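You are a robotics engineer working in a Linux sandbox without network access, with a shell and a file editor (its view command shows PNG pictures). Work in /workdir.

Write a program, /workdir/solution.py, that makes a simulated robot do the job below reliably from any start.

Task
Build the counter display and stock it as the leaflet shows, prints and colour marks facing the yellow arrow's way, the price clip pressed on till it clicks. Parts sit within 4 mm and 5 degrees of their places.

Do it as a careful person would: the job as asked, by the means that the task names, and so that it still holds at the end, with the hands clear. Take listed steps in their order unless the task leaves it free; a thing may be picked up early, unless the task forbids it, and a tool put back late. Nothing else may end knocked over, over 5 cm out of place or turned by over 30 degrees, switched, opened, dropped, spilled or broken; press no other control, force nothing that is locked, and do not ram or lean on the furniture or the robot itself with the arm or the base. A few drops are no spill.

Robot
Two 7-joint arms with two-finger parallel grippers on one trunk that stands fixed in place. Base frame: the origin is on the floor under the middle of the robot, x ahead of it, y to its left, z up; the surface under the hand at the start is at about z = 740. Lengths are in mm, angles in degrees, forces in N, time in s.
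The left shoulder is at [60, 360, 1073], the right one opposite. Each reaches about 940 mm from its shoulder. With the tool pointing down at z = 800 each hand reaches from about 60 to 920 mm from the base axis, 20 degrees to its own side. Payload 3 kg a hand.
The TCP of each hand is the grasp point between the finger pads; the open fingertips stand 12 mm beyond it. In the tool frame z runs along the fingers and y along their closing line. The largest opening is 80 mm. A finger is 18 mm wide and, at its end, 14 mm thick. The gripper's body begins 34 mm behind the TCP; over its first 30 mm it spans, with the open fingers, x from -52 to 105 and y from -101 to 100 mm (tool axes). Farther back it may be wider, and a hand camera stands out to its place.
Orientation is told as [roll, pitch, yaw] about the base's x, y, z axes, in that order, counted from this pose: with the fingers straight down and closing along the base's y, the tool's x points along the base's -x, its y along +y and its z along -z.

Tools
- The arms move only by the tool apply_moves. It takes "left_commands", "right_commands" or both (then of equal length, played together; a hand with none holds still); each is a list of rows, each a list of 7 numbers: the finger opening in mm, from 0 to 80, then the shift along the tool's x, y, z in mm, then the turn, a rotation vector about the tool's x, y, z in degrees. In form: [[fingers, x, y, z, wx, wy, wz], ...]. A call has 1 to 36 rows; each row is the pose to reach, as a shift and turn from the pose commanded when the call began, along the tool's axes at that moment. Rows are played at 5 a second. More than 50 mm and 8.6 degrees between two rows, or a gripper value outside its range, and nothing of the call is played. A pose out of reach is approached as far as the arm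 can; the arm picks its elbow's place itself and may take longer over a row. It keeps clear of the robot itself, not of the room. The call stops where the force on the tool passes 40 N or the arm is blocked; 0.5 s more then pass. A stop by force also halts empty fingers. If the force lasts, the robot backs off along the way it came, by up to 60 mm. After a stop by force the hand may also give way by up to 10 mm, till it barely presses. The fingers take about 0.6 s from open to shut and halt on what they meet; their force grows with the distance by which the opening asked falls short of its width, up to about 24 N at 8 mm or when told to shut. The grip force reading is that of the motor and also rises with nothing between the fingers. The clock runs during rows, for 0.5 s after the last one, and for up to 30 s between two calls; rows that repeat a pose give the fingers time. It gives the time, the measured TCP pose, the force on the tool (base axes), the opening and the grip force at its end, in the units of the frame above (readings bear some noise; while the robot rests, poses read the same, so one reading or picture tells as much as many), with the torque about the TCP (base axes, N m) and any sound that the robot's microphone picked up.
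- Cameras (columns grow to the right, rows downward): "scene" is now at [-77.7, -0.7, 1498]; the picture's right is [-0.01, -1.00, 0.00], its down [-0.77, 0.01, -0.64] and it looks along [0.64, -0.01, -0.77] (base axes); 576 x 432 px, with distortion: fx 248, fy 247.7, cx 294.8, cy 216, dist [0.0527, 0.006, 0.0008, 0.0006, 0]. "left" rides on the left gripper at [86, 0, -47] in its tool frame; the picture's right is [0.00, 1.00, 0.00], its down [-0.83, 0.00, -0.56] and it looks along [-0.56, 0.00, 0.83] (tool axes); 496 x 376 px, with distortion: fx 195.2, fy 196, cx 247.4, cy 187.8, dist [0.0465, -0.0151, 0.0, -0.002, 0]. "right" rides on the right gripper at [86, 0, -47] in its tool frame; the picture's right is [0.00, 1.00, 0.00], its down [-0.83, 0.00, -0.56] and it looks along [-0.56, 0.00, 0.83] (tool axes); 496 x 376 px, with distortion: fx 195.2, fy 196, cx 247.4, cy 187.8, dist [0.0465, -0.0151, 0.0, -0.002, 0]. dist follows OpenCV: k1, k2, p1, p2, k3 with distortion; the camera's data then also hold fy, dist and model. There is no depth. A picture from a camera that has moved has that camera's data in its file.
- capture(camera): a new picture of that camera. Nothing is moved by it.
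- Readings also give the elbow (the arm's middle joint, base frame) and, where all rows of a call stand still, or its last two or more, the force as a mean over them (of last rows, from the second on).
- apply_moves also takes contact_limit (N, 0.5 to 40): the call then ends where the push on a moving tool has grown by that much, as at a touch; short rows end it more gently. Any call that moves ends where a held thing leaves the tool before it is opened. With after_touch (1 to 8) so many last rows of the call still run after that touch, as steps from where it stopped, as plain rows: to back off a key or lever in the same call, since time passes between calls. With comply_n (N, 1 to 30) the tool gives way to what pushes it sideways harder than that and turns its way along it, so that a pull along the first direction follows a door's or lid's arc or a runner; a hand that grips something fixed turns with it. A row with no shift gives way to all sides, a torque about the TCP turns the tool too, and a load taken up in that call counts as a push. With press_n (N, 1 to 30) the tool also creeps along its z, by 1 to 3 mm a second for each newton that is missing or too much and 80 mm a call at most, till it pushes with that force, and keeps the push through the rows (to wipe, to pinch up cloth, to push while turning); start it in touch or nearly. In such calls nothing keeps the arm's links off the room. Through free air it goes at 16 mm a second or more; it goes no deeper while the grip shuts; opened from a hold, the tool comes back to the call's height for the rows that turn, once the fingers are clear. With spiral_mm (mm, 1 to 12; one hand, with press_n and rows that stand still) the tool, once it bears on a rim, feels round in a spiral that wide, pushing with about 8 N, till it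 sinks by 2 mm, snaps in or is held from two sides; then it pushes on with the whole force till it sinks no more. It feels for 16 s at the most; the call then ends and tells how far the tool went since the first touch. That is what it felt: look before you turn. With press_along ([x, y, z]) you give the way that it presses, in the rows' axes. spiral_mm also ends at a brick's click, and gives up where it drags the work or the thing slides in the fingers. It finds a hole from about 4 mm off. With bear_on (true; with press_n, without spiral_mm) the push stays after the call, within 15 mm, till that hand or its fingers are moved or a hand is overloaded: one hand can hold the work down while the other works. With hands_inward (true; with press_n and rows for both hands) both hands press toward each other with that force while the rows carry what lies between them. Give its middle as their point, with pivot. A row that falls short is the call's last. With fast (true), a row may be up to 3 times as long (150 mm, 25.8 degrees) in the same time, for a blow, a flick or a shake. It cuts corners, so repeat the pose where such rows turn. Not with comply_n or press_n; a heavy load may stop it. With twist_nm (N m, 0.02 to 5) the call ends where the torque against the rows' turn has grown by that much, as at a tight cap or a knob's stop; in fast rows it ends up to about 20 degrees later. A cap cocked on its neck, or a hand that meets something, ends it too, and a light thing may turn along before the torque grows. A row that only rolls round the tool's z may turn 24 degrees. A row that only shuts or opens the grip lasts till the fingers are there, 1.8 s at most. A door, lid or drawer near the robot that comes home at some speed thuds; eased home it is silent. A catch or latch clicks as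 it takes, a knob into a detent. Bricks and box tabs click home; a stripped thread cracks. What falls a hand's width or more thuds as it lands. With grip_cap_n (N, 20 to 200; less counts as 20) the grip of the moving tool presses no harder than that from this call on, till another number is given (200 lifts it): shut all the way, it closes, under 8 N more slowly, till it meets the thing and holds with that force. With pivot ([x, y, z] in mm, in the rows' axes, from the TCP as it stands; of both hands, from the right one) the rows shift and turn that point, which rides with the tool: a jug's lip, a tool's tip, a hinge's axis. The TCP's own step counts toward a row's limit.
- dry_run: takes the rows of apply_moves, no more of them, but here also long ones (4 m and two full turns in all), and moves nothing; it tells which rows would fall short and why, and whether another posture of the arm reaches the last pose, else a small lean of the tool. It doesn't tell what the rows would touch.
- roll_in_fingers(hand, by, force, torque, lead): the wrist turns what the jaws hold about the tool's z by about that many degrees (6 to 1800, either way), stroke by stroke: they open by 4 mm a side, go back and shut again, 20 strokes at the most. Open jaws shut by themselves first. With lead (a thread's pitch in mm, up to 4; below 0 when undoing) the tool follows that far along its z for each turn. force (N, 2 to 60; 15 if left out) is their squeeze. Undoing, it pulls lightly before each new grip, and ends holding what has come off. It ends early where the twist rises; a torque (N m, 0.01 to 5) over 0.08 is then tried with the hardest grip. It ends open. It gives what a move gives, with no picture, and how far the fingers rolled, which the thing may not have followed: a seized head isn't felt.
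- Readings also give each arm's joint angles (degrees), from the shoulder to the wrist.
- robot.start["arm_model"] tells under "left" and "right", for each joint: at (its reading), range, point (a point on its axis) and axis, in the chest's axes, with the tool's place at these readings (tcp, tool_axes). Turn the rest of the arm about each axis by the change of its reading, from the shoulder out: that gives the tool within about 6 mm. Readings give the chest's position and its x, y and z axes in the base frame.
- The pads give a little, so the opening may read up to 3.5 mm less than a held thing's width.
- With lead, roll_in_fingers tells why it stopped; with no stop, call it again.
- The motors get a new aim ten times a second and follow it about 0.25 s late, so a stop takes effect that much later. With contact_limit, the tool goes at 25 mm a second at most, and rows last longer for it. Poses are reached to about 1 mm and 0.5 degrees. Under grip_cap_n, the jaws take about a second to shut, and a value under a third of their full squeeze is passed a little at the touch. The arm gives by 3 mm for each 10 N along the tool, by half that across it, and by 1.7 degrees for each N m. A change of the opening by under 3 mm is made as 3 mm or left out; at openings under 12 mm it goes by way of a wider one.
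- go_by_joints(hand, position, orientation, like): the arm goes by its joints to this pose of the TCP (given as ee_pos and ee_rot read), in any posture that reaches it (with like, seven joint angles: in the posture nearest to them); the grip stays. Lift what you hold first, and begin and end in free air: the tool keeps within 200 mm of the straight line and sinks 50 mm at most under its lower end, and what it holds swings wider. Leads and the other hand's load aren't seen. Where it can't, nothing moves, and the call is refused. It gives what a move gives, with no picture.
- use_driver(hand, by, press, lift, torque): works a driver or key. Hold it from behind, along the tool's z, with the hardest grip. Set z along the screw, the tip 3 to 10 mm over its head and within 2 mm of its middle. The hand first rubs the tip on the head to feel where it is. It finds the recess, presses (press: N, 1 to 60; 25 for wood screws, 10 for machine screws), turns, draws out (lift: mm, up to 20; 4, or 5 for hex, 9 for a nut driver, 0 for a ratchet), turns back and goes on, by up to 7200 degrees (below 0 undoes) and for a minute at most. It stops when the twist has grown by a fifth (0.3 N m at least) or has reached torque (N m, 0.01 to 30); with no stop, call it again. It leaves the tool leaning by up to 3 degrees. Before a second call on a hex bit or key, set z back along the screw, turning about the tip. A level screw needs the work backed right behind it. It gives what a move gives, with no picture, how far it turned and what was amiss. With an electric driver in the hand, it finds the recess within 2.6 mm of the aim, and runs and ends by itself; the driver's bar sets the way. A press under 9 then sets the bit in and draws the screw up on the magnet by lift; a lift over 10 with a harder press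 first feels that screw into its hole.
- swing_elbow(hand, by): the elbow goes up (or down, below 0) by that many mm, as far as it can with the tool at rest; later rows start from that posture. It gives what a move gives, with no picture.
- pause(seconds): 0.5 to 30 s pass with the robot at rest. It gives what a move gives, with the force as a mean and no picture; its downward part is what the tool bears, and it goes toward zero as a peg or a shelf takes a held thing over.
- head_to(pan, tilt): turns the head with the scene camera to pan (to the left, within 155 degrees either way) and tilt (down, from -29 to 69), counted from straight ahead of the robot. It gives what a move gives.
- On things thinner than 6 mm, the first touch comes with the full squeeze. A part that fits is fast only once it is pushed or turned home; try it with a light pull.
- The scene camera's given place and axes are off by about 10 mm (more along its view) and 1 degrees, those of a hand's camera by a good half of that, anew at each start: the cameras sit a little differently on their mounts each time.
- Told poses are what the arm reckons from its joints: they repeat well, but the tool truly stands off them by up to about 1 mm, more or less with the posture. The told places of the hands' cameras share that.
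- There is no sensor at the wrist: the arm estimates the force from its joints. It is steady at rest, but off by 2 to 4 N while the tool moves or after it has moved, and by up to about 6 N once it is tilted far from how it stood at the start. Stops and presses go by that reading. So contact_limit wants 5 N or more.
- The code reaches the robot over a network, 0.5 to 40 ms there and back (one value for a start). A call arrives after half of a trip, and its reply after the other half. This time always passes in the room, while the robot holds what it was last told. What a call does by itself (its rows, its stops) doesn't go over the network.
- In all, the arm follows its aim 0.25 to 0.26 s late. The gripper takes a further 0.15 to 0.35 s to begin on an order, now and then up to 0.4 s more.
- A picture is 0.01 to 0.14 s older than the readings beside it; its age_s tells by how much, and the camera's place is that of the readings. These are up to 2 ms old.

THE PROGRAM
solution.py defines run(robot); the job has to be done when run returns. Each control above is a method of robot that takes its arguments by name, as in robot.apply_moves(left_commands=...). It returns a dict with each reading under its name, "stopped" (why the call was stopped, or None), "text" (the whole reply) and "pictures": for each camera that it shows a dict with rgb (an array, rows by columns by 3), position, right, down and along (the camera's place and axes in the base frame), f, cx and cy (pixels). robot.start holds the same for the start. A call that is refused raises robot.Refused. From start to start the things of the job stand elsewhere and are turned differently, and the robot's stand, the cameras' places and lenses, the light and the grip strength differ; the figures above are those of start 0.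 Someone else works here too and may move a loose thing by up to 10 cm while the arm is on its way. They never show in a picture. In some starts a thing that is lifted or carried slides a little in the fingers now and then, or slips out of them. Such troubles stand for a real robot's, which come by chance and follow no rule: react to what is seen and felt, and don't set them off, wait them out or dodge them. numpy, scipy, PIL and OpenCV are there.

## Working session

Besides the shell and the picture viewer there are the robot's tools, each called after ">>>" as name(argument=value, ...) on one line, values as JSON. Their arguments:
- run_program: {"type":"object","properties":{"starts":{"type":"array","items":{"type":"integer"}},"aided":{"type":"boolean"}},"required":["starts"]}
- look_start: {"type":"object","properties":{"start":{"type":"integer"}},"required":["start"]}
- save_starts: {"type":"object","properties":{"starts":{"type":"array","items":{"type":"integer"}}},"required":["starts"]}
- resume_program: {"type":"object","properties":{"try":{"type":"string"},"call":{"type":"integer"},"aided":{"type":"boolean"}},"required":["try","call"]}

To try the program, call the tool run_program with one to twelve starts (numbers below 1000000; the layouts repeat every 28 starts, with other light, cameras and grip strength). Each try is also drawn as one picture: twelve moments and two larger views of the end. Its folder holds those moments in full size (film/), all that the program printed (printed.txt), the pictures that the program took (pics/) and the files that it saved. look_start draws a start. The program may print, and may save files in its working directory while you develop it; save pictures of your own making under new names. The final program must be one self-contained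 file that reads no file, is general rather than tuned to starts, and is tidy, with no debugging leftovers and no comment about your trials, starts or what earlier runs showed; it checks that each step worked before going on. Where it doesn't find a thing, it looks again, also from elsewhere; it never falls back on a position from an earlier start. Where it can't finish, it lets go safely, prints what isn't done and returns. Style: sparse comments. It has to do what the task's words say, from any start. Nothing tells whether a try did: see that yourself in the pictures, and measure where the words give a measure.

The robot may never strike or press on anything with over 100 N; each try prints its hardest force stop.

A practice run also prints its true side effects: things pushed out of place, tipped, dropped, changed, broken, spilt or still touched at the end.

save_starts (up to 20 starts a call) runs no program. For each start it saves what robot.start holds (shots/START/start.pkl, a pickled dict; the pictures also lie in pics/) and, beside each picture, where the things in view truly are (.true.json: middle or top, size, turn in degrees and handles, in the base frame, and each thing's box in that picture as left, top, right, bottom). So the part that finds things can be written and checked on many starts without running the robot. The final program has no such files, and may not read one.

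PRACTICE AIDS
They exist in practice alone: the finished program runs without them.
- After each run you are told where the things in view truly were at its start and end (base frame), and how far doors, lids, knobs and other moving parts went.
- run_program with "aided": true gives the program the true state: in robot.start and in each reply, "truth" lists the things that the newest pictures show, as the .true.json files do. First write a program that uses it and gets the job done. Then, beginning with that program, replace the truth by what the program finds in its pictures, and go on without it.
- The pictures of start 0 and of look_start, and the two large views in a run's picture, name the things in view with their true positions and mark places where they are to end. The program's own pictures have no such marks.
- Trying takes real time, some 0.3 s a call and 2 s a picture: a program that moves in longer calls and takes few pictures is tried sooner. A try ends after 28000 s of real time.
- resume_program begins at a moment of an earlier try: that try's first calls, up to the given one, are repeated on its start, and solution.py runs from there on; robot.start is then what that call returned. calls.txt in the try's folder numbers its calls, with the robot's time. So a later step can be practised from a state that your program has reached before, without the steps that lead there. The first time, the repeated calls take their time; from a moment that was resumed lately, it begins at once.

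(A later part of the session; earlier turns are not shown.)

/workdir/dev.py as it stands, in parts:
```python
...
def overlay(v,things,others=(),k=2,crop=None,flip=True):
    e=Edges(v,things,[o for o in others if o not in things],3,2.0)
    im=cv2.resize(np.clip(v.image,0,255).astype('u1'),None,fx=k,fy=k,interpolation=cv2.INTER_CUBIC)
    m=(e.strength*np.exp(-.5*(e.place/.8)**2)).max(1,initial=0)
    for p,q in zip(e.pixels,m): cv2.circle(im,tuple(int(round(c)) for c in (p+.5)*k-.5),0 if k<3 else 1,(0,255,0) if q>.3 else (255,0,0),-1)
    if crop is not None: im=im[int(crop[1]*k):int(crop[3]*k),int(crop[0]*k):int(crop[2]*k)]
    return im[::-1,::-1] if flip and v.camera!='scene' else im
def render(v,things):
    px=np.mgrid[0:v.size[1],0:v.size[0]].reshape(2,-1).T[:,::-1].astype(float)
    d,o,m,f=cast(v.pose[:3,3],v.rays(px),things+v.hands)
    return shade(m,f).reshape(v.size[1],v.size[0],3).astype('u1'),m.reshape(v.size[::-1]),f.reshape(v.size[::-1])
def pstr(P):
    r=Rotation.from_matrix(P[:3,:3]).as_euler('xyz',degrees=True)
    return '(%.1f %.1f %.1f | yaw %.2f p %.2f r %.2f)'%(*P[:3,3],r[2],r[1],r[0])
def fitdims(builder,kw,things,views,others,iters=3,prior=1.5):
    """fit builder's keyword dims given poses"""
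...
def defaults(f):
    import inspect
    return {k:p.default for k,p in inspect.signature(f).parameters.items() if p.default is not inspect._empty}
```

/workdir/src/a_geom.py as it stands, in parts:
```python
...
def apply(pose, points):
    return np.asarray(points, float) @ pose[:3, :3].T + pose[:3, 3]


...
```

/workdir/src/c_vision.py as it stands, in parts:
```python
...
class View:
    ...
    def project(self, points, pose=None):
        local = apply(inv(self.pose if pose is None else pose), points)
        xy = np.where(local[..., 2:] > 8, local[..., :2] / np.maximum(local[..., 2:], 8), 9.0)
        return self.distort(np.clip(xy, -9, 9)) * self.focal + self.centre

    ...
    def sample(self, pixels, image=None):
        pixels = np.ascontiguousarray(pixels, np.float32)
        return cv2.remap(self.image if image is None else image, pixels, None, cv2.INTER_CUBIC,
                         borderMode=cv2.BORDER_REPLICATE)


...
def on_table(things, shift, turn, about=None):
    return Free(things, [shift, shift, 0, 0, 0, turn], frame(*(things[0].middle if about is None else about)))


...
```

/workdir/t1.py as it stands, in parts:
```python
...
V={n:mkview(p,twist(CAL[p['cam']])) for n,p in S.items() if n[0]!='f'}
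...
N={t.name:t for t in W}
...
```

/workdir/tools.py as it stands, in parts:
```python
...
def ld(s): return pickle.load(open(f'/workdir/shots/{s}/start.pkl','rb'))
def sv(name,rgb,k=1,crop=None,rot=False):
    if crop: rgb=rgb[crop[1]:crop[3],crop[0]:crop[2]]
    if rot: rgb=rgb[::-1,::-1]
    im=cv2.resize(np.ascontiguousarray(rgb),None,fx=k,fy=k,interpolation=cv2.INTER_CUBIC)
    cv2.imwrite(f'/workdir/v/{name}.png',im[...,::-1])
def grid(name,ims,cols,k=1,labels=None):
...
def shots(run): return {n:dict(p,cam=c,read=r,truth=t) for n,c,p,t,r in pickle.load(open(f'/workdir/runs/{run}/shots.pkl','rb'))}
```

```bash
cd /workdir; cat dev.py; cat t1.py; cat tools.py; cat base0.py
```

```text
import glob, pickle, time, json
from tools import sv, grid, shots, ld
for f in sorted(glob.glob('/workdir/src/[a-y]_*.py')): exec(compile(open(f).read(),f,'exec'))
np.set_printoptions(precision=2,suppress=True,linewidth=170)
def tpose(r,h): return frame(*r[h+'_ee_pos'],*r[h+'_ee_rot'][::-1])@DOWN
def mkview(p,mount=None,read=None,cam=None):
    r=read or p['read']; cam=cam or p['cam']
    hands=[Thing(h,hand_shape(r[h+'_grip_width']),tpose(r,h)) for h in('left','right')]
    return View(p,cam,np.eye(4) if mount is None else mount,hands)
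def overlay(v,things,others=(),k=2,crop=None,flip=True):
    e=Edges(v,things,[o for o in others if o not in things],3,2.0)
    im=cv2.resize(np.clip(v.image,0,255).astype('u1'),None,fx=k,fy=k,interpolation=cv2.INTER_CUBIC)
    m=(e.strength*np.exp(-.5*(e.place/.8)**2)).max(1,initial=0)
    for p,q in zip(e.pixels,m): cv2.circle(im,tuple(int(round(c)) for c in (p+.5)*k-.5),0 if k<3 else 1,(0,255,0) if q>.3 else (255,0,0),-1)
    if crop is not None: im=im[int(crop[1]*k):int(crop[3]*k),int(crop[0]*k):int(crop[2]*k)]
    return im[::-1,::-1] if flip and v.camera!='scene' else im
def render(v,things):
    px=np.mgrid[0:v.size[1],0:v.size[0]].reshape(2,-1).T[:,::-1].astype(float)
    d,o,m,f=cast(v.pose[:3,3],v.rays(px),things+v.hands)
    return shade(m,f).reshape(v.size[1],v.size[0],3).astype('u1'),m.reshape(v.size[::-1]),f.reshape(v.size[::-1])
def pstr(P):
    r=Rotation.from_matrix(P[:3,:3]).as_euler('xyz',degrees=True)
    return '(%.1f %.1f %.1f | yaw %.2f p %.2f r %.2f)'%(*P[:3,3],r[2],r[1],r[0])
def fitdims(builder,kw,things,views,others,iters=3,prior=1.5):
    """fit builder's keyword dims given poses"""
    kw=dict(kw); names=list(kw)
    for it in range(iters):
        sh=[builder(i,**kw) for i in range(len(things))]
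        for t,s in zip(things,sh): t.shape=s
        sets=[Edges(v,things,[o for o in others if o not in things],4,2.5) for v in views]
        J=[]
        alt=[[builder(i,**dict(kw,**{n:kw[n]+ (.002 if abs(kw[n])<1 and kw[n]!=0 else .05)})) for i in range(len(things))] for n in names]
        for e in sets:
            j=np.zeros((len(e.owner),len(names)))
            for i,t in enumerate(things):
                r=e.owner==i
                for k in range(len(names)):
                    en=alt[k][i].ends[e.edge[r]]; P=en[:,0]+e.share[r,None]*(en[:,1]-en[:,0])
                    j[r,k]=((e.view.project(apply(t.pose,P))-e.pixels[r])*e.normal[r]).sum(1)/.05*prior
            J.append(j)
        st,m,inf=settle(np.vstack(J),np.vstack([e.strength for e in sets]),np.vstack([e.place for e in sets]),np.zeros(len(names)),np.zeros(len(names)),3)
        for n,s in zip(names,st): kw[n]+=s*prior*(.04 if abs(kw[n])<1 and kw[n]!=0 else 1)
    for i,t in enumerate(things): t.shape=builder(i,**kw)
    print(things[0].name,', '.join('%s=%.2f(%.2f)'%(n,kw[n],s) for n,s in zip(names,np.sqrt(np.diag(np.linalg.inv(inf)))*prior)),'match %.2f'%m.mean())
    return kw
def defaults(f):
    import inspect
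    return {k:p.default for k,p in inspect.signature(f).parameters.items() if p.default is not inspect._empty}
from dev import *
S=shots('005_start0'); CAL=pickle.load(open('cal0.pkl','rb'))
V={n:mkview(p,twist(CAL[p['cam']])) for n,p in S.items() if n[0]!='f'}
Rk=frame(475,325,749,-7); Tr=frame(496,-260,749,-90)
W=[Thing('base',base_shape(),frame(482,32,740,-92)),Thing('rack',rack_shape(),Rk),Thing('header',header_shape(),Rk),Thing('brace',brace_shape(),Rk@frame(0,-35)),
 Thing('wing',wing_shape(),Rk@frame(0,35,0,-90)),Thing('wing2',wing_shape(),Rk@frame(0,70,0,-90)),Thing('topper',topper_shape(),frame(384,245,785,-7)),Thing('tray',tray_shape(),Tr),
 Thing('clip',clip_shape(),Rk@frame(29,-158,-4.3,-3+180)@frame(roll=-90)@frame(yaw=180))]
W[-1].pose=Rk@frame(29,-158,-4.3,-3,0,90)
for i,k in enumerate(('cream','lip balm','serum')): W.append(Thing(k+' tier',tier_shape(k),Tr@frame(0,66*i)))
for k,c,p in (('cream','green',Tr@frame(-99,-70)),('cream','yellow',Tr@frame(-33,-70)),('cream','pink',Tr@frame(99,-70)),('serum','green',Tr@frame(33,-70)),('serum','pink',Tr@frame(56,-128)),('serum','yellow',frame(584,-431,740)),('lip balm','green',Tr@frame(-112,-128)),('lip balm','pink',Tr@frame(0,-128)),('lip balm','yellow',frame(395,-436,740,140))):
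    W.append(Thing(k+' '+c,goods_shape(k,c),p))
N={t.name:t for t in W}
if __name__=='__main__':
    t=time.time()
    for cam in 'lr':
        vs=[v for n,v in V.items() if n[0]==cam]
        ths=W[:9] if cam=='l' else [W[0],W[7]]+W[9:]
        fr=[Free(vs,[3,3,3,.3,.3,.3])]+[on_table([t],2,1) for t in ths]
        q=fit(vs,ths,fr,W,radii=(4,2.5),tries=0)
        print(CAL[vs[0].camera],fr[0].value,fr[0].spread,time.time()-t)
        for th in ths: print(th.name,pstr(th.pose),'%.2f %d'%q[th])
    pickle.dump(({n:v.pose for n,v in V.items()},{t.name:t.pose for t in W}),open('t1.pkl','wb'))
    grid('a',[overlay(V[n],W) for n in('l16','l17','r1','r14')],2)
import pickle, cv2, numpy as np, json
def ld(s): return pickle.load(open(f'/workdir/shots/{s}/start.pkl','rb'))
def sv(name,rgb,k=1,crop=None,rot=False):
    if crop: rgb=rgb[crop[1]:crop[3],crop[0]:crop[2]]
    if rot: rgb=rgb[::-1,::-1]
    im=cv2.resize(np.ascontiguousarray(rgb),None,fx=k,fy=k,interpolation=cv2.INTER_CUBIC)
    cv2.imwrite(f'/workdir/v/{name}.png',im[...,::-1])
def grid(name,ims,cols,k=1,labels=None):
    out=[]
    for i,im in enumerate(ims):
        im=cv2.resize(np.ascontiguousarray(im),None,fx=k,fy=k,interpolation=cv2.INTER_CUBIC)
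        if labels: cv2.putText(im,str(labels[i]),(5,22),0,0.7,(255,0,0),2)
        out.append(im)
    H=max(o.shape[0] for o in out);W=max(o.shape[1] for o in out)
    out=[np.pad(o,((0,H-o.shape[0]),(0,W-o.shape[1]),(0,0))) for o in out]
    while len(out)%cols: out.append(out[0]*0)
    sv(name,np.vstack([np.hstack(out[i:i+cols]) for i in range(0,len(out),cols)]))
def shots(run): return {n:dict(p,cam=c,read=r,truth=t) for n,c,p,t,r in pickle.load(open(f'/workdir/runs/{run}/shots.pkl','rb'))}
import numpy as np, cv2, pickle, time
from scipy.spatial.transform import Rotation as Rot
R0=np.diag([-1.,1.,-1.])
def rpy2R(r): return Rot.from_euler('xyz',r,degrees=True).as_matrix()@R0
def R2rpy(R): return Rot.from_matrix(R@R0).as_euler('xyz',degrees=True)
def log(*a):
    print(*a,file=open('log.txt','a'))
class Bot:
    def __init__(s,robot):
        s.r=robot; s.last=robot.start; s.grip={'left':80.,'right':80.}; s.shots=[]
    def pose(s,h): return np.array(s.last[h+'_ee_pos']),rpy2R(s.last[h+'_ee_rot'])
    def go(s,h,p,R=None,grip=None,step=45,**kw):
        p0,Ra=s.pose(h); R=Ra if R is None else R
        if grip is not None: s.grip[h]=grip
        d=Ra.T@(np.array(p,float)-p0); w=Rot.from_matrix(Ra.T@R).as_rotvec(degrees=True)
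        n=int(max(1,np.ceil(np.linalg.norm(d)/step),np.ceil(np.linalg.norm(w)/8)))
        rows=[[s.grip[h],*(d*(i+1)/n),*(w*(i+1)/n)] for i in range(n)]
        rows=[[float(v) for v in r] for r in rows]
        s.last=s.r.apply_moves(**{h+'_commands':rows},**kw)
        p1,R1=s.pose(h)
        log('go',h,np.round(p,1),'err',np.round(p1-p,1),np.round(np.linalg.norm(Rot.from_matrix(R1.T@R).as_rotvec(degrees=True)),1),s.last['stopped'],list(s.last.get('pictures',{})))
        return s.last
    def shot(s,c,name):
        t=time.time()
        o=s.r.capture(camera=c); p=dict(o['pictures'][c]); p['rgb']=np.array(p['rgb'])
        s.shots.append((name,c,p,o.get('truth'),{k:v for k,v in s.last.items() if k not in('pictures',)}))
        pickle.dump(s.shots,open('shots.pkl','wb'))
        return p
def look_R(target,campos,yaw=None):
    pass
def cam_pose(target,dist,az,el):
    """tool pose whose camera looks at target from azimuth az (view heading) and el (down)"""
    a,e=np.radians([az,el])
    al=np.array([np.cos(a)*np.cos(e),np.sin(a)*np.cos(e),-np.sin(e)])
    R=Rot.from_euler('yz',[el-56,az],degrees=True).as_matrix()@R0
    c=np.array(target)-dist*al
    return c-R@np.array([86,0,-47.]),R
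```

View /workdir/start0/pics/000_scene.png

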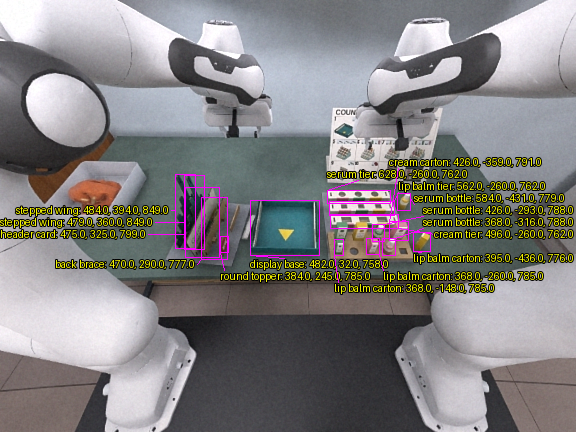

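```bash
cd /workdir; ls shots/0 shots/0/pics v runs; python -c "
from tools import *
s=ld(0); print(s.keys()); print(s['arm_model']); print({k:(v if k!='rgb' else 0) for k,v in s['pictures']['scene'].items()})
print(open('shots/0/pics/000_scene.true.json').read()[:1500])
"
```

```text
runs:
002_start1
004_start0
005_start0
006_start0

shots/0:
pics
start.pkl

shots/0/pics:
000_left.json
000_left.png
000_left.true.json
000_right.json
000_right.png
000_right.true.json
000_scene.json
000_scene.png
000_scene.true.json

v:
a.png
b.png
g0.png
g1.png
g2.png
g3.png
dict_keys(['stopped', 'text', 'time', 'left_ee_pos', 'left_ee_rot', 'left_wrist_force', 'left_moment', 'left_grip_width', 'left_finger_force', 'left_joint angles', 'left_elbow', 'right_ee_pos', 'right_ee_rot', 'right_wrist_force', 'right_moment', 'right_grip_width', 'right_finger_force', 'right_joint angles', 'right_elbow', 'chest position', 'chest axes', 'head pan, tilt', 'pictures', 'arm_model'])
{'left': {'at': [11.88, 11.72, 6.86, 107.05, -1.53, 61.36, 19.31], 'range': [[-164.0, 164.0], [-99.0, 99.0], [-164.0, 164.0], [6.0, 174.0], [-164.0, 164.0], [-33.0, 179.0], [-209.0, 119.0]], 'point': [[60.0, 360.0, 0.0], [60.0, 360.0, 0.0], [122.8, 346.8, 309.4], [199.3, 320.6, 292.8], [555.2, 198.0, 180.9], [555.2, 198.0, 180.9], [638.2, 168.8, 73.8]], 'axis': [[0.0, 0.0, -1.0], [0.2058, 0.9786, 0.0], [-0.1988, 0.0418, -0.9792], [0.3188, 0.9475, -0.0243], [-0.8278, 0.2908, 0.4798], [0.331, 0.9436, -0.0009], [0.0009, 0.0006, 1.0]], 'slides': [False, False, False, False, False, False, False], 'tcp': [638.1, 168.7, -26.2], 'tool_axes': [[-1.0, 0.0004, 0.0009], [0.0004, 1.0, -0.0006], [-0.0009, -0.0006, -1.0]]}, 'right': {'at': [5.66, -9.64, 5.42, 129.82, 1.03, 59.77, 10.51], 'range': [[-164.0, 164.0], [-99.0, 99.0], [-164.0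, 164.0], [6.0, 174.0], [-164.0, 164.0], [-33.0, 179.0], [-209.0, 119.0]], 'point': [[60.0, -360.0, 0.0], [60.0, -360.0, 0.0], [7.3, -365.2, 311.5], [87.1, -349.5, 325.3], [454.0, -280.1, 203.3], [454.0, -280.1, 203.3], [540.6, -264.1, 96.3]], 'axis': [[0.0, 0.0, 1.0], [-0.0986, 0.9951, 0.0], [-0.1666, -0.0165, 0.9859], [-0.1909, 0.9815, -0.0158], [0.8497, 0.1572, -0.5032], [-0.1821, 0.9833, -0.0003], [0.0003, -0.0003, -1.0]], 'slides': [False, False, False, False, False, False, False], 'tcp': [540.6, -264.1, -3.7], 'tool_axes': [[-1.0, 0.0003, -0.0003], [0.0003, 1.0, -0.0003], [0.0003, -0.0003, -1.0]]}}
{'position': array([-7.770e+01, -7.000e-01,  1.498e+03]), 'right': array([-0.0089, -1.    ,  0.    ]), 'down': array([-0.77  ,  0.0069, -0.638 ]), 'along': array([ 0.638 , -0.0057, -0.77  ]), 'f': 248.0, 'cx': 294.8, 'cy': 216.0, 'fy': 247.7, 'dist': array([0.0527, 0.006 , 0.0008, 0.0006, 0.    ]), 'model': 'radial', 'age_s': 0.043, 'rgb': 0}
{"time_s": 0.0, "things": [{"name": "display base", "centre": [482.0, 32.0, 758.0], "size": [235.0, 221.0, 36.0], "yaw": -92.0, "tilt": 0, "foot_top_z": [740.0, 776.0], "box": [250, 200, 319, 255]}, {"name": "stepped wing", "centre": [484.0, 394.0, 849.0], "size": [4.0, 187.0, 200.0], "yaw": -97.0, "tilt": 0, "foot_top_z": [749.0, 949.0], "box": [175, 174, 195, 248]}, {"name": "stepped wing", "centre": [479.0, 360.0, 849.0], "size": [4.0, 187.0, 200.0], "yaw": -97.0, "tilt": 0, "foot_top_z": [749.0, 949.0], "box": [184, 175, 204, 249]}, {"name": "back brace", "centre": [470.0, 290.0, 777.0], "size": [246.0, 4.0, 56.0], "yaw": -7.0, "tilt": 0, "foot_top_z": [749.0, 805.0], "box": [201, 197, 227, 259]}, {"name": "header card", "centre": [475.0, 325.0, 799.0], "size": [246.0, 4.0, 100.0], "yaw": -7.0, "tilt": 0, "foot_top_z": [749.0, 849.0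], "box": [185, 187, 219, 257]}, {"name": "round topper", "centre": [384.0, 245.0, 785.0], "size": [56.0, 11.0, 56.0], "yaw": -7.0, "tilt": 1, "foot_top_z": [757.0, 813.0], "box": [220, 236, 228, 252]}, {"name": "lip balm tier", "centre": [562.0, -260.0, 762.0], "size": [246.0, 46.0, 26.0], "yaw": -90.0, "tilt": 0, "foot_top_z": [749.0, 775.0], "box": [329, 201, 394, 215]}, {"name": "lip balm carton", "centre": [368.0, -260.0, 785.0], "size": [22.0, 22.0, 72.0], "yaw": -90.0, "tilt": 0, "foot_top_z": [749.0, 821.0], "box": [366, 238, 379, 254]}, {"name": "lip balm carton", "centre": [368.0, -148.0, 785.0], "size": [22.0, 22.0, 72.0], "yaw": -90
```

```bash
cd /workdir; python -c "
from tools import *
S=shots('005_start0'); print(list(S))
grid('a',[S[n]['rgb'][::-1,::-1] for n in ('l16','l17','r1','r14')],2)
s=ld(0); sv('b',s['pictures']['right']['rgb'],2,rot=True)
"
```

```text
['l0', 'l1', 'l2', 'l3', 'l4', 'l5', 'l6', 'l7', 'l8', 'l9', 'l10', 'l11', 'l12', 'l13', 'l14', 'l15', 'l16', 'l17', 'l18', 'l19', 'l20', 'l21', 'l22', 'l23', 'l24', 'l25', 'l26', 'l27', 'r0', 'r1', 'r2', 'r3', 'r4', 'r5', 'r6', 'r7', 'r8', 'r9', 'r10', 'r11', 'r12', 'r13', 'r14', 'r15', 'r16', 'r17', 'r18', 'r19', 'r20', 'r21', 'r22', 'r23', 'fleft80', 'fleft60', 'fleft40', 'fleft20', 'fleft0', 'fright80', 'fright60', 'fright40', 'fright20', 'fright0']
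```

View /workdir/v/a.png

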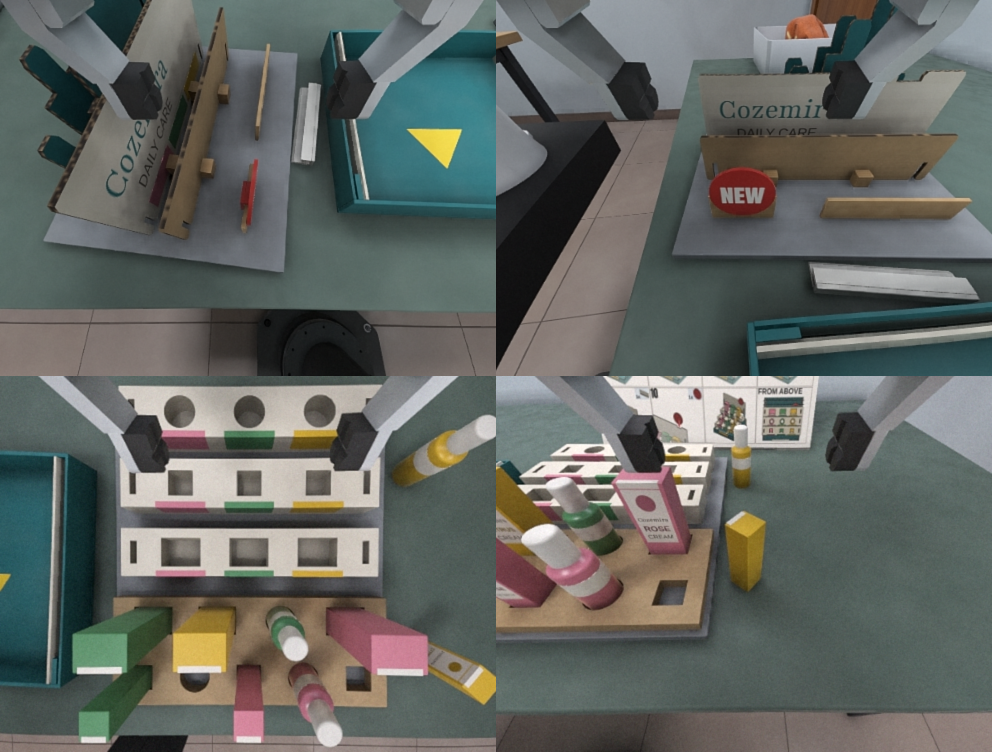

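View /workdir/v/b.png

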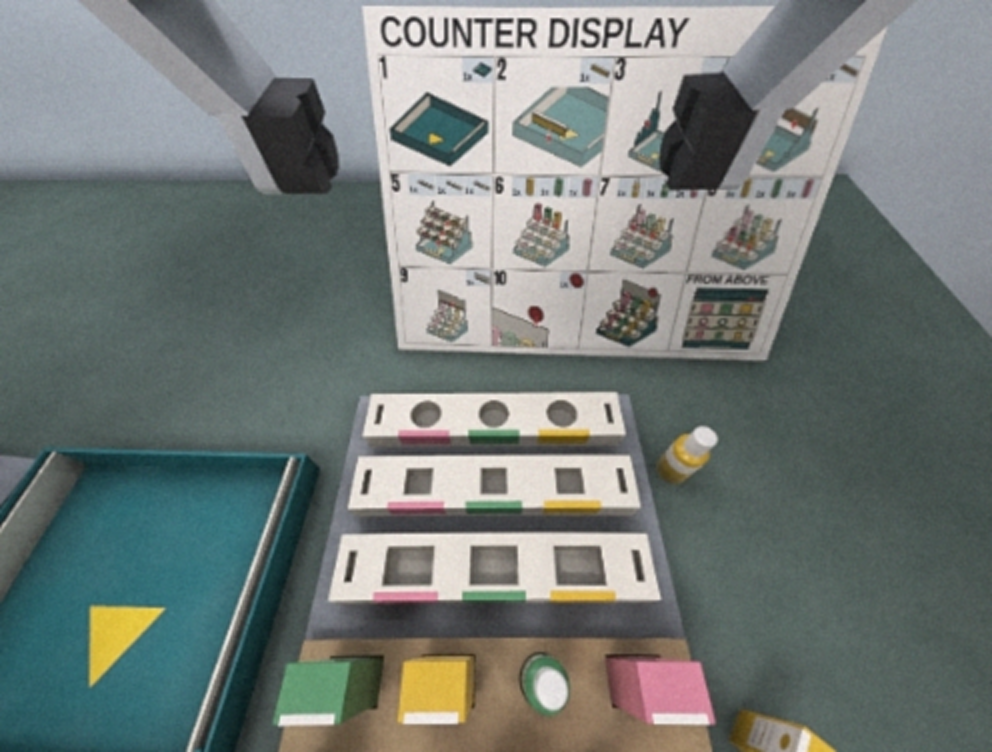

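```bash
cd /workdir
python -c "
from dev import *
S=shots('005_start0')
for n,p in list(S.items())[:52:2]:
    h=p['cam'];r=p['read']; print(n,r[h+'_ee_pos'],r[h+'_ee_rot'],np.round(r[h+'_joint angles']).astype(int))
for s in range(28):
    T=json.load(open(f'shots/{s}/pics/000_scene.true.json'))['things']; d={t['name']:t for t in T}; st=ld(s)
    f=lambda n:(tuple(int(c) for c in d[n]['centre'][:2]),int(d[n]['yaw'])) if n in d else None
    print(s,f('display base'),f('header card'),f('cream tier'),np.round(st['left_ee_pos']).astype(int),np.round(st['right_ee_pos']).astype(int))
"
```

```text
l0 [489.4, 32.3, 977.8] [-0.2, 24.1, -0.1] [ 20  16  14 110  10  75  30]
l2 [448.5, 89.9, 967.4] [0.2, 4.1, -60.0] [ 24  -2  11 138  -2  49 -23]
l4 [482.4, 4.0, 956.0] [0.1, 29.1, -90.0] [ 35  21  13 107 -24  77 -31]
l6 [559.5, 96.1, 859.6] [0.1, 34.4, -89.8] [ 30  31   6 107 -33  68 -34]
l8 [604.6, -80.4, 860.6] [-0.1, 33.9, -0.4] [ 32  70   3  36  16 102  33]
l10 [345.1, 32.4, 850.8] [-0.1, -11.2, 0.0] [ 39   6   8 153 -34  16  79]
l12 [430.9, 185.6, 838.1] [-0.2, -5.9, 0.1] [ 35   6 -10 158  -7  12  32]
l14 [449.9, 195.7, 839.7] [-0.1, -1.1, -90.0] [ 60   9 -35 152  17  22 -80]
l16 [398.4, 245.8, 878.0] [-0.1, 14.2, -0.1] [ 46  -5 -29 155   3  43  15]
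l18 [349.5, 249.2, 872.6] [0.1, -15.9, -7.2] [-34 -64  89 172  96  51 -38]
l20 [397.8, 339.8, 1032.8] [0.1, 4.0, -7.1] [-60 -60  56 152  45  81 -43]
l22 [494.3, 495.9, 995.6] [-0.1, -21.1, -96.9] [ -76   -7   51  134   26   64 -136]
l24 [469.4, 289.9, 1014.1] [0.3, -10.8, 82.9] [-72 -80  71 141  61  86  48]
l26 [422.1, 449.1, 1014.3] [-0.2, -11.0, -49.7] [ -65  -40   46  155   45   62 -100]
r0 [590.3, -259.3, 950.9] [-0.4, 29.1, -0.2] [  6  24   3 102   3  83   9]
r2 [606.4, -260.4, 857.6] [0.1, 34.2, 0.0] [ 6 37  3 95  3 82  8]
r4 [559.3, -160.1, 868.6] [0.2, 4.3, 0.1] [ 15  18   7 127  -1  39  22]
r6 [554.0, -213.0, 947.9] [0.0, 3.9, -79.9] [  9   4   7 133   5  42  92]
r8 [311.0, -258.7, 978.9] [0.2, -10.8, 0.1] [-31 -98  65 174  71  91 -25]
r10 [333.4, -243.5, 999.1] [-0.2, -20.5, 0.1] [-27 -98  66 174  74  82 -21]
r12 [361.3, -326.1, 951.3] [0.1, -5.9, 60.2] [ -50  -63   62  167   63   71 -100]
r14 [376.3, -435.2, 871.9] [0.2, -6.0, -0.1] [-73 -33  75 167  67  35 -59]
r16 [426.1, -435.9, 888.1] [-0.1, -6.0, 179.7] [ -42   -7   32  157    5   36 -195]
r18 [401.9, -430.6, 999.8] [-2.0, 2.0, -107.7] [  71  -99  -66  151  -70  108 -208]
r20 [584.1, -465.6, 867.5] [-0.3, -16.0, 90.4] [  92  -62 -104  124  -55   57  -71]
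r22 [579.3, -417.3, 999.5] [-3.8, 3.3, -109.5] [ 101  -98  -69  120  -82  111 -209]
0 ((482, 32), -92) ((475, 325), -7) ((496, -260), -90) [ 638  169 1047] [ 541 -264 1069]
1 ((451, -10), -90) ((455, 287), -5) ((438, -298), -87) [ 656  186 1082] [ 556 -304  991]
2 ((452, 150), -91) ((452, 439), -11) ((437, -146), -89) [ 514  364 1056] [ 482  -65 1012]
3 ((432, 21), -89) ((423, 323), 7) ((446, -260), -90) [ 669  164 1057] [ 578 -370 1021]
4 ((543, 72), -92) ((500, 371), 1) ((546, -210), -90) [ 637  258 1029] [ 492 -281 1051]
5 ((672, -13), -101) ((654, 295), -9) ((646, -310), -90) [ 673  119 1047] [ 507 -271 1002]
6 ((553, 61), -8) ((592, 334), 1) ((587, -247), -86) [ 472  200 1006] [ 543 -273 1012]
7 ((351, 92), -83) ((392, 408), -2) ((387, -203), -89) [534 220 990] [ 549 -227  987]
8 ((526, 24), -90) ((529, 320), -15) ((538, -303), -90) [ 518  168 1073] [ 463 -290 1082]
9 ((423, 36), 13) ((369, 346), -5) ((396, -260), -90) [488 199 985] [ 608 -266  993]
10 ((400, 140), -90) ((366, 450), 10) ((397, -122), 94) [ 462  352 1036] [ 569 -145 1067]
11 ((406, -47), -97) ((401, 237), 1) ((446, -360), -90) [ 655   37 1001] [ 447 -432 1048]
12 ((527, 39), -91) ((486, 341), -11) ((496, -260), -90) [ 598  250 1023] [ 616 -311 1070]
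13 ((531, 8), -78) ((536, 322), -12) ((532, -293), -89) [ 626  217 1071] [ 612 -322 1030]
14 ((387, 79), -180) ((450, 396), -3) ((446, -210), -90) [ 528  194 1074] [ 605 -196 1088]
15 ((411, 61), -1) ((416, 356), -14) ((420, -254), -91) [ 583  158 1000] [ 481 -297 1030]
16 ((500, 40), -90) ((498, 328), 3) ((484, -250), -92) [ 550  149 1081] [ 611 -285  986]
17 ((513, 35), -88) ((480, 315), 5) ((496, -250), -89) [ 614  172 1061] [ 457 -254 1048]
18 ((463, -4), -2) ((448, 290), -3) ((466, -310), -90) [ 505  129 1052] [ 427 -288 1017]
19 ((465, 137), -87) ((500, 466), -12) ((496, -160), -90) [ 510  256 1007] [ 597 -122 1024]
20 ((423, 30), -92) ((414, 321), -4) ((396, -260), -90) [ 555  141 1024] [ 492 -272  982]
21 ((423, 92), -91) ((445, 378), -4) ((449, -194), -89) [ 559  278 1056] [ 506 -224 1076]
22 ((544, 182), -3) ((599, 455), -2) ((596, -160), -90) [ 625  260 1062] [ 508 -223 1011]
23 ((435, 102), -169) ((371, 394), 3) ((396, -203), -92) [ 516  240 1049] [ 630 -166 1017]
24 ((405, -34), -176) ((420, 257), 0) ((446, -360), -90) [ 482   54 1035] [ 494 -389 1076]
25 ((481, 16), -91) ((436, 317), -11) ((433, -294), -90) [621 194 996] [ 558 -342 1053]
26 ((683, 111), -93) ((608, 403), -4) ((631, -201), -91) [ 637  201 1051] [ 482 -187 1043]
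27 ((499, 39), -5) ((463, 321), 0) ((496, -260), -90) [ 648  179 1087] [ 559 -226 1092]
```

```bash
cd /workdir; cat > t2.py <<'E'
from t1 import *
vp,tp=pickle.load(open('t1.pkl','rb'))
for n,v in V.items(): v.pose=vp[n]
for t in W: t.pose=tp[t.name]
L=[v for n,v in V.items() if n[0]=='l']; R=[v for n,v in V.items() if n[0]=='r']
def run(f,things,views,args=None,**over):
    kw=dict(defaults(f),**over)
    for it in range(2):
        kw=fitdims((lambda i,**k:f(*(args[i] if args else ()),**k)),kw,things,views,W,iters=2)
        fit(views,things,[on_table([t],1,1) for t in things],W,radii=(2.5,),tries=0)
if __name__=='__main__':
    run(base_shape,[N['base']],L[:12])
    run(tier_shape,[N[k+' tier'] for k in STEPS],R[:8],[(k,) for k in STEPS])
    run(bottle_shape,[N['serum '+c] for c in POCKETS],R,[(c,) for c in POCKETS],low=17,high=33)
    run(tray_shape,[N['tray']],R,w=130)
    run(rack_shape,[N['rack']],L[12:])
    grid('a',[overlay(V[n],W) for n in('l17','r14')],2)
E
time python t2.py
```

```text
base w=117.93(0.03), d=110.39(0.03), h=35.47(0.04), wall=3.53(0.03), floor=3.72(0.06), inner=104.52(0.03), lining=2.66(0.04), stop=-83.00(0.17), arrow=-8.75(0.09), point=-59.30(0.25), half=30.37(0.16) match 0.41
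base w=118.10(0.03), d=110.10(0.03), h=35.25(0.03), wall=3.23(0.03), floor=3.71(0.06), inner=104.71(0.03), lining=2.47(0.04), stop=-82.55(0.17), arrow=-8.25(0.09), point=-58.83(0.24), half=30.37(0.16) match 0.46
lip balm tier w=122.99(0.04), d=23.09(0.02), h=26.13(0.02), play=0.78(0.50), mark=24.01(0.05), band=-17.45(0.03), slot=2.97(0.04), long=10.95(0.08) match 0.74
lip balm tier w=122.96(0.04), d=23.08(0.02), h=26.19(0.02), play=0.78(0.50), mark=24.01(0.06), band=-17.41(0.03), slot=2.97(0.04), long=10.94(0.08) match 0.74
serum pink r=13.75(0.03), low=16.69(0.27), high=44.36(0.07), shoulder=52.36(0.07), neck=49.85(1.50), cap=8.82(0.03), top=77.55(0.05) match 0.48
serum pink r=13.74(0.03), low=16.75(0.26), high=44.38(0.07), shoulder=52.40(0.07), neck=49.85(1.50), cap=8.81(0.03), top=77.58(0.05) match 0.48
tray w=127.29(0.06), front=-160.03(0.05), back=169.41(0.07), u=139.83(0.04), near=-154.92(0.03), far=-44.97(0.03), h=12.05(0.05) match 0.52
tray w=127.29(0.06), front=-160.03(0.05), back=169.41(0.07), u=139.85(0.04), near=-154.92(0.03), far=-44.98(0.03), h=12.05(0.05) match 0.52
rack w=139.44(0.04), front=-129.70(0.03), back=99.61(0.07), fin=-90.08(0.02), thick=1.95(0.02), left=-4.63(0.14), right=114.79(0.21), high=25.52(0.07), stand=-79.58(0.06), tall=28.96(0.16), comb=49.93(0.05), wide=7.73(0.05), teeth=15.44(0.09) match 0.59
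rack w=139.46(0.04), front=-129.68(0.03), back=99.62(0.07), fin=-90.05(0.02), thick=1.95(0.02), left=-4.60(0.14), right=114.82(0.21), high=25.52(0.07), stand=-79.55(0.06), tall=29.10(0.15), comb=49.93(0.05), wide=7.74(0.05), teeth=15.44(0.09) match 0.59
real	0m10.304s
user	0m10.142s
sys	0m0.274s
```

View /workdir/v/a.png

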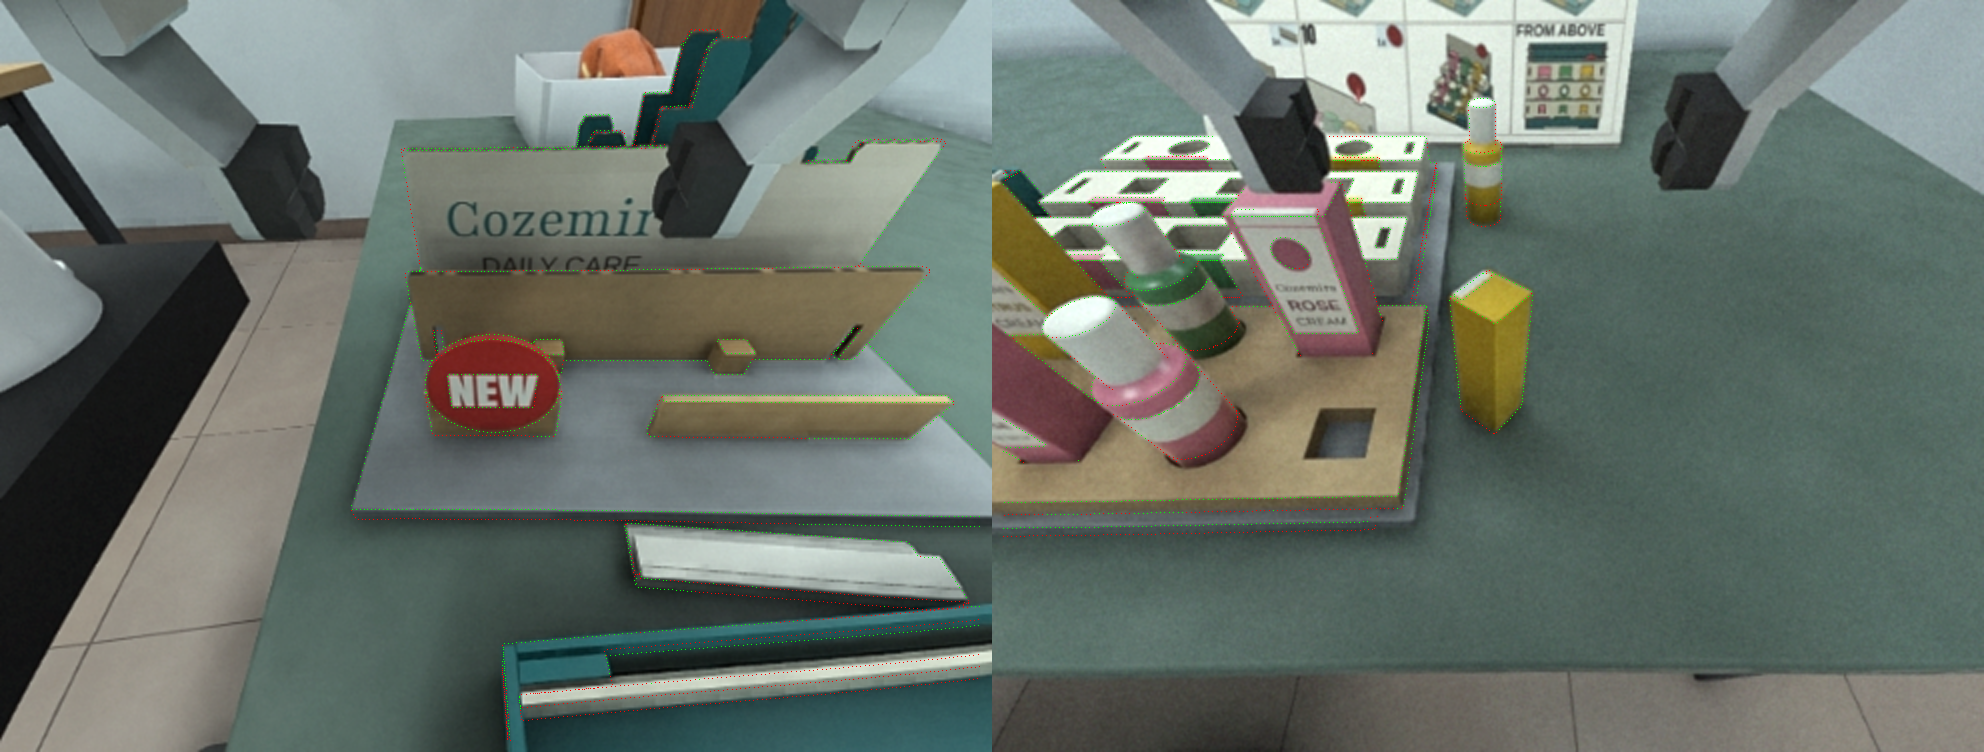

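```bash
cd /workdir; cat > t3.py <<'E'
from t2 import *
run(bottle_shape,[N['serum '+c] for c in POCKETS],R,[(c,) for c in POCKETS],low=27,high=44,shoulder=50,neck=53)
run(wing_shape,[N['wing'],N['wing2']],L[12:])
run(header_shape,[N['header']],L[12:])
run(brace_shape,[N['brace']],L[12:])
run(topper_shape,[N['topper']],L[12:])
run(clip_shape,[N['clip']],L[10:])
for n in('wing','wing2','header','brace','topper','clip'): print(n,pstr(inv(N['rack'].pose)@N[n].pose))
# ortho view of tray region at plate height
def ortho(v,T,x0,x1,y0,y1,z,k=1.5):
    xs=np.arange(x0,x1,1/k); ys=np.arange(y1,y0,-1/k); X,Y=np.meshgrid(xs,ys)
    P=apply(T,np.stack([X,Y,X*0+z],-1)); return np.clip(v.sample(v.project(P)),0,255).astype('u1')
grid('a',[ortho(V[n],N['tray'].pose,-180,180,-190,200,0) for n in('r0','r8')],2)
# palette
acc={}
for n,v in V.items():
    im,m,f=render(v,W)
    for k,i in MATERIAL.items():
        for lo,hi,tag in((.8,1.1,'top'),(-.3,.3,'side')):
            mask=cv2.erode(((m==i)&(f>lo)&(f<hi)).astype('u1'),np.ones((3,3)))>0
            if mask.sum()>20: acc.setdefault((k,tag,n[0]),[]).append(np.median(v.image[mask],0))
for k in MATERIAL:
    print(k,COLOURS[k],*['%s %s %s'%(c,t,np.median(acc[k,t,c],0).astype(int)) for t in('top','side') for c in 'lr' if (k,t,c) in acc])
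E
time python t3.py
```

```text
serum pink r=13.77(0.03), low=29.62(0.08), high=44.39(0.07), shoulder=52.40(0.07), neck=50.02(1.50), cap=8.82(0.03), top=77.55(0.05) match 0.55
serum pink r=13.75(0.03), low=29.64(0.08), high=44.41(0.07), shoulder=52.41(0.07), neck=50.02(1.50), cap=8.81(0.03), top=77.59(0.05) match 0.55
wing front=-93.16(0.13), back=93.99(0.15), post=54.16(0.09), behind=72.86(0.09), top=199.68(0.13), ledge=88.66(0.33), slot=2.82(0.08), low=170.13(0.38), deep=64.15(0.86), tab=9.90(0.05), rise=25.74(0.07), step=24.63(0.10) match 0.41
wing front=-93.10(0.13), back=94.02(0.15), post=54.17(0.09), behind=72.90(0.09), top=199.64(0.13), ledge=88.40(0.33), slot=2.84(0.08), low=169.88(0.38), deep=63.81(0.71), tab=9.88(0.05), rise=25.71(0.07), step=24.59(0.10) match 0.41
header top=100.15(0.04), slot=23.56(0.17), w=123.06(0.05), notch=91.67(0.18), left=62.48(0.74), right=86.89(0.29), bar=30.09(0.16), low=5.39(0.41), high=23.90(0.08) match 0.43
header top=100.11(0.04), slot=23.73(0.06), w=123.08(0.05), notch=91.64(0.18), left=62.24(0.75), right=86.91(0.30), bar=30.11(0.16), low=5.25(0.41), high=23.82(0.12) match 0.42
brace top=55.30(0.05), slot=24.23(0.42), w=122.64(0.10) match 0.45
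brace top=55.22(0.05), slot=24.78(0.37), w=122.56(0.10) match 0.46
topper r=27.69(0.03), face=-5.35(0.03), thick=3.02(0.06), back=5.64(0.09), w=10.05(0.12), roof=-1.49(0.17), under=-5.76(0.44), foot=-24.97(0.60), lip=2.63(0.25) match 0.44
topper r=27.67(0.03), face=-5.35(0.03), thick=3.03(0.06), back=5.64(0.09), w=10.06(0.12), roof=-1.51(0.17), under=-5.79(0.44), foot=-27.71(0.68), lip=2.63(0.21) match 0.44
clip w=55.13(0.07), face=-3.12(0.11), back=5.77(0.09), plate=0.27(1.46), lip=5.14(0.26), roof=4.31(0.70), drop=23.93(0.05), short=15.05(0.08) match 0.57
clip w=55.10(0.07), face=-3.17(0.11), back=5.85(0.09), plate=0.27(1.46), lip=9.24(0.19), roof=4.21(1.50), drop=23.82(0.05), short=14.90(0.07) match 0.58
wing (0.4 34.6 0.0 | yaw -90.00 p 0.00 r 0.00)
wing2 (0.6 69.3 0.0 | yaw -90.27 p 0.00 r 0.00)
header (0.0 -0.5 0.0 | yaw -0.01 p 0.00 r 0.00)
brace (-0.2 -35.4 0.0 | yaw -0.07 p 0.00 r 0.00)
topper (-79.7 -90.4 36.0 | yaw -0.25 p 0.00 r 0.00)
clip (30.2 -158.3 -4.3 | yaw -2.89 p 0.00 r 90.00)
table (85, 105, 98) l top [ 83 102  95] r top [ 85 104  97]
teal (45, 115, 122) l top [ 46  99 101] r top [ 48 102 104] l side [18 49 49] r side [20 53 54]
white (225, 220, 212) l top [200 209 193] r top [218 231 216] l side [ 92 102  94] r side [ 93 100  91]
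card (200, 198, 188) l side [91 95 87] r side [139 146 134]
plate (125, 128, 142) l top [ 91 100 101] r top [81 89 90] l side [45 53 54] r side [52 59 60]
wood (165, 135, 98) l top [124 108  77] r top [134 121  93] l side [79 73 52] r side [71 64 49]
flute (100, 85, 70) l top [63 61 50] l side [32 33 29]
red (170, 45, 45) l top [119  44  41] l side [85 29 25] r side [95 32 29]
pink (225, 135, 168) l top [198 144 158] r top [204 145 162] l side [91 64 68] r side [106  68  72]
green (85, 160, 105) l top [ 93 156 111] r top [101 161 121] l side [49 87 57] r side [48 72 47]
yellow (228, 190, 60) l top [193 184  62] r top [208 186  70] l side [111  96  28] r side [97 85 31]
hollow (100, 96, 88) l top [90 93 82] r top [94 97 86]
slot (25, 38, 38) l top [23 31 30] r top [35 42 40]
clip (200, 200, 202) l top [156 167 160] l side [64 77 68]
price (205, 185, 75)
paper (200, 195, 190)
hand (120, 120, 125) l top [46 51 51] r top [54 58 59] l side [ 93 104 101] r side [105 117 118]
label (215, 212, 208) l top [210 226 212] r top [222 240 231] l side [144 150 136] r side [143 146 134]
letters (190, 130, 130) l side [131 128 122] r side [135 131 124]
real	0m20.102s
user	0m30.879s
sys	0m0.900s
```

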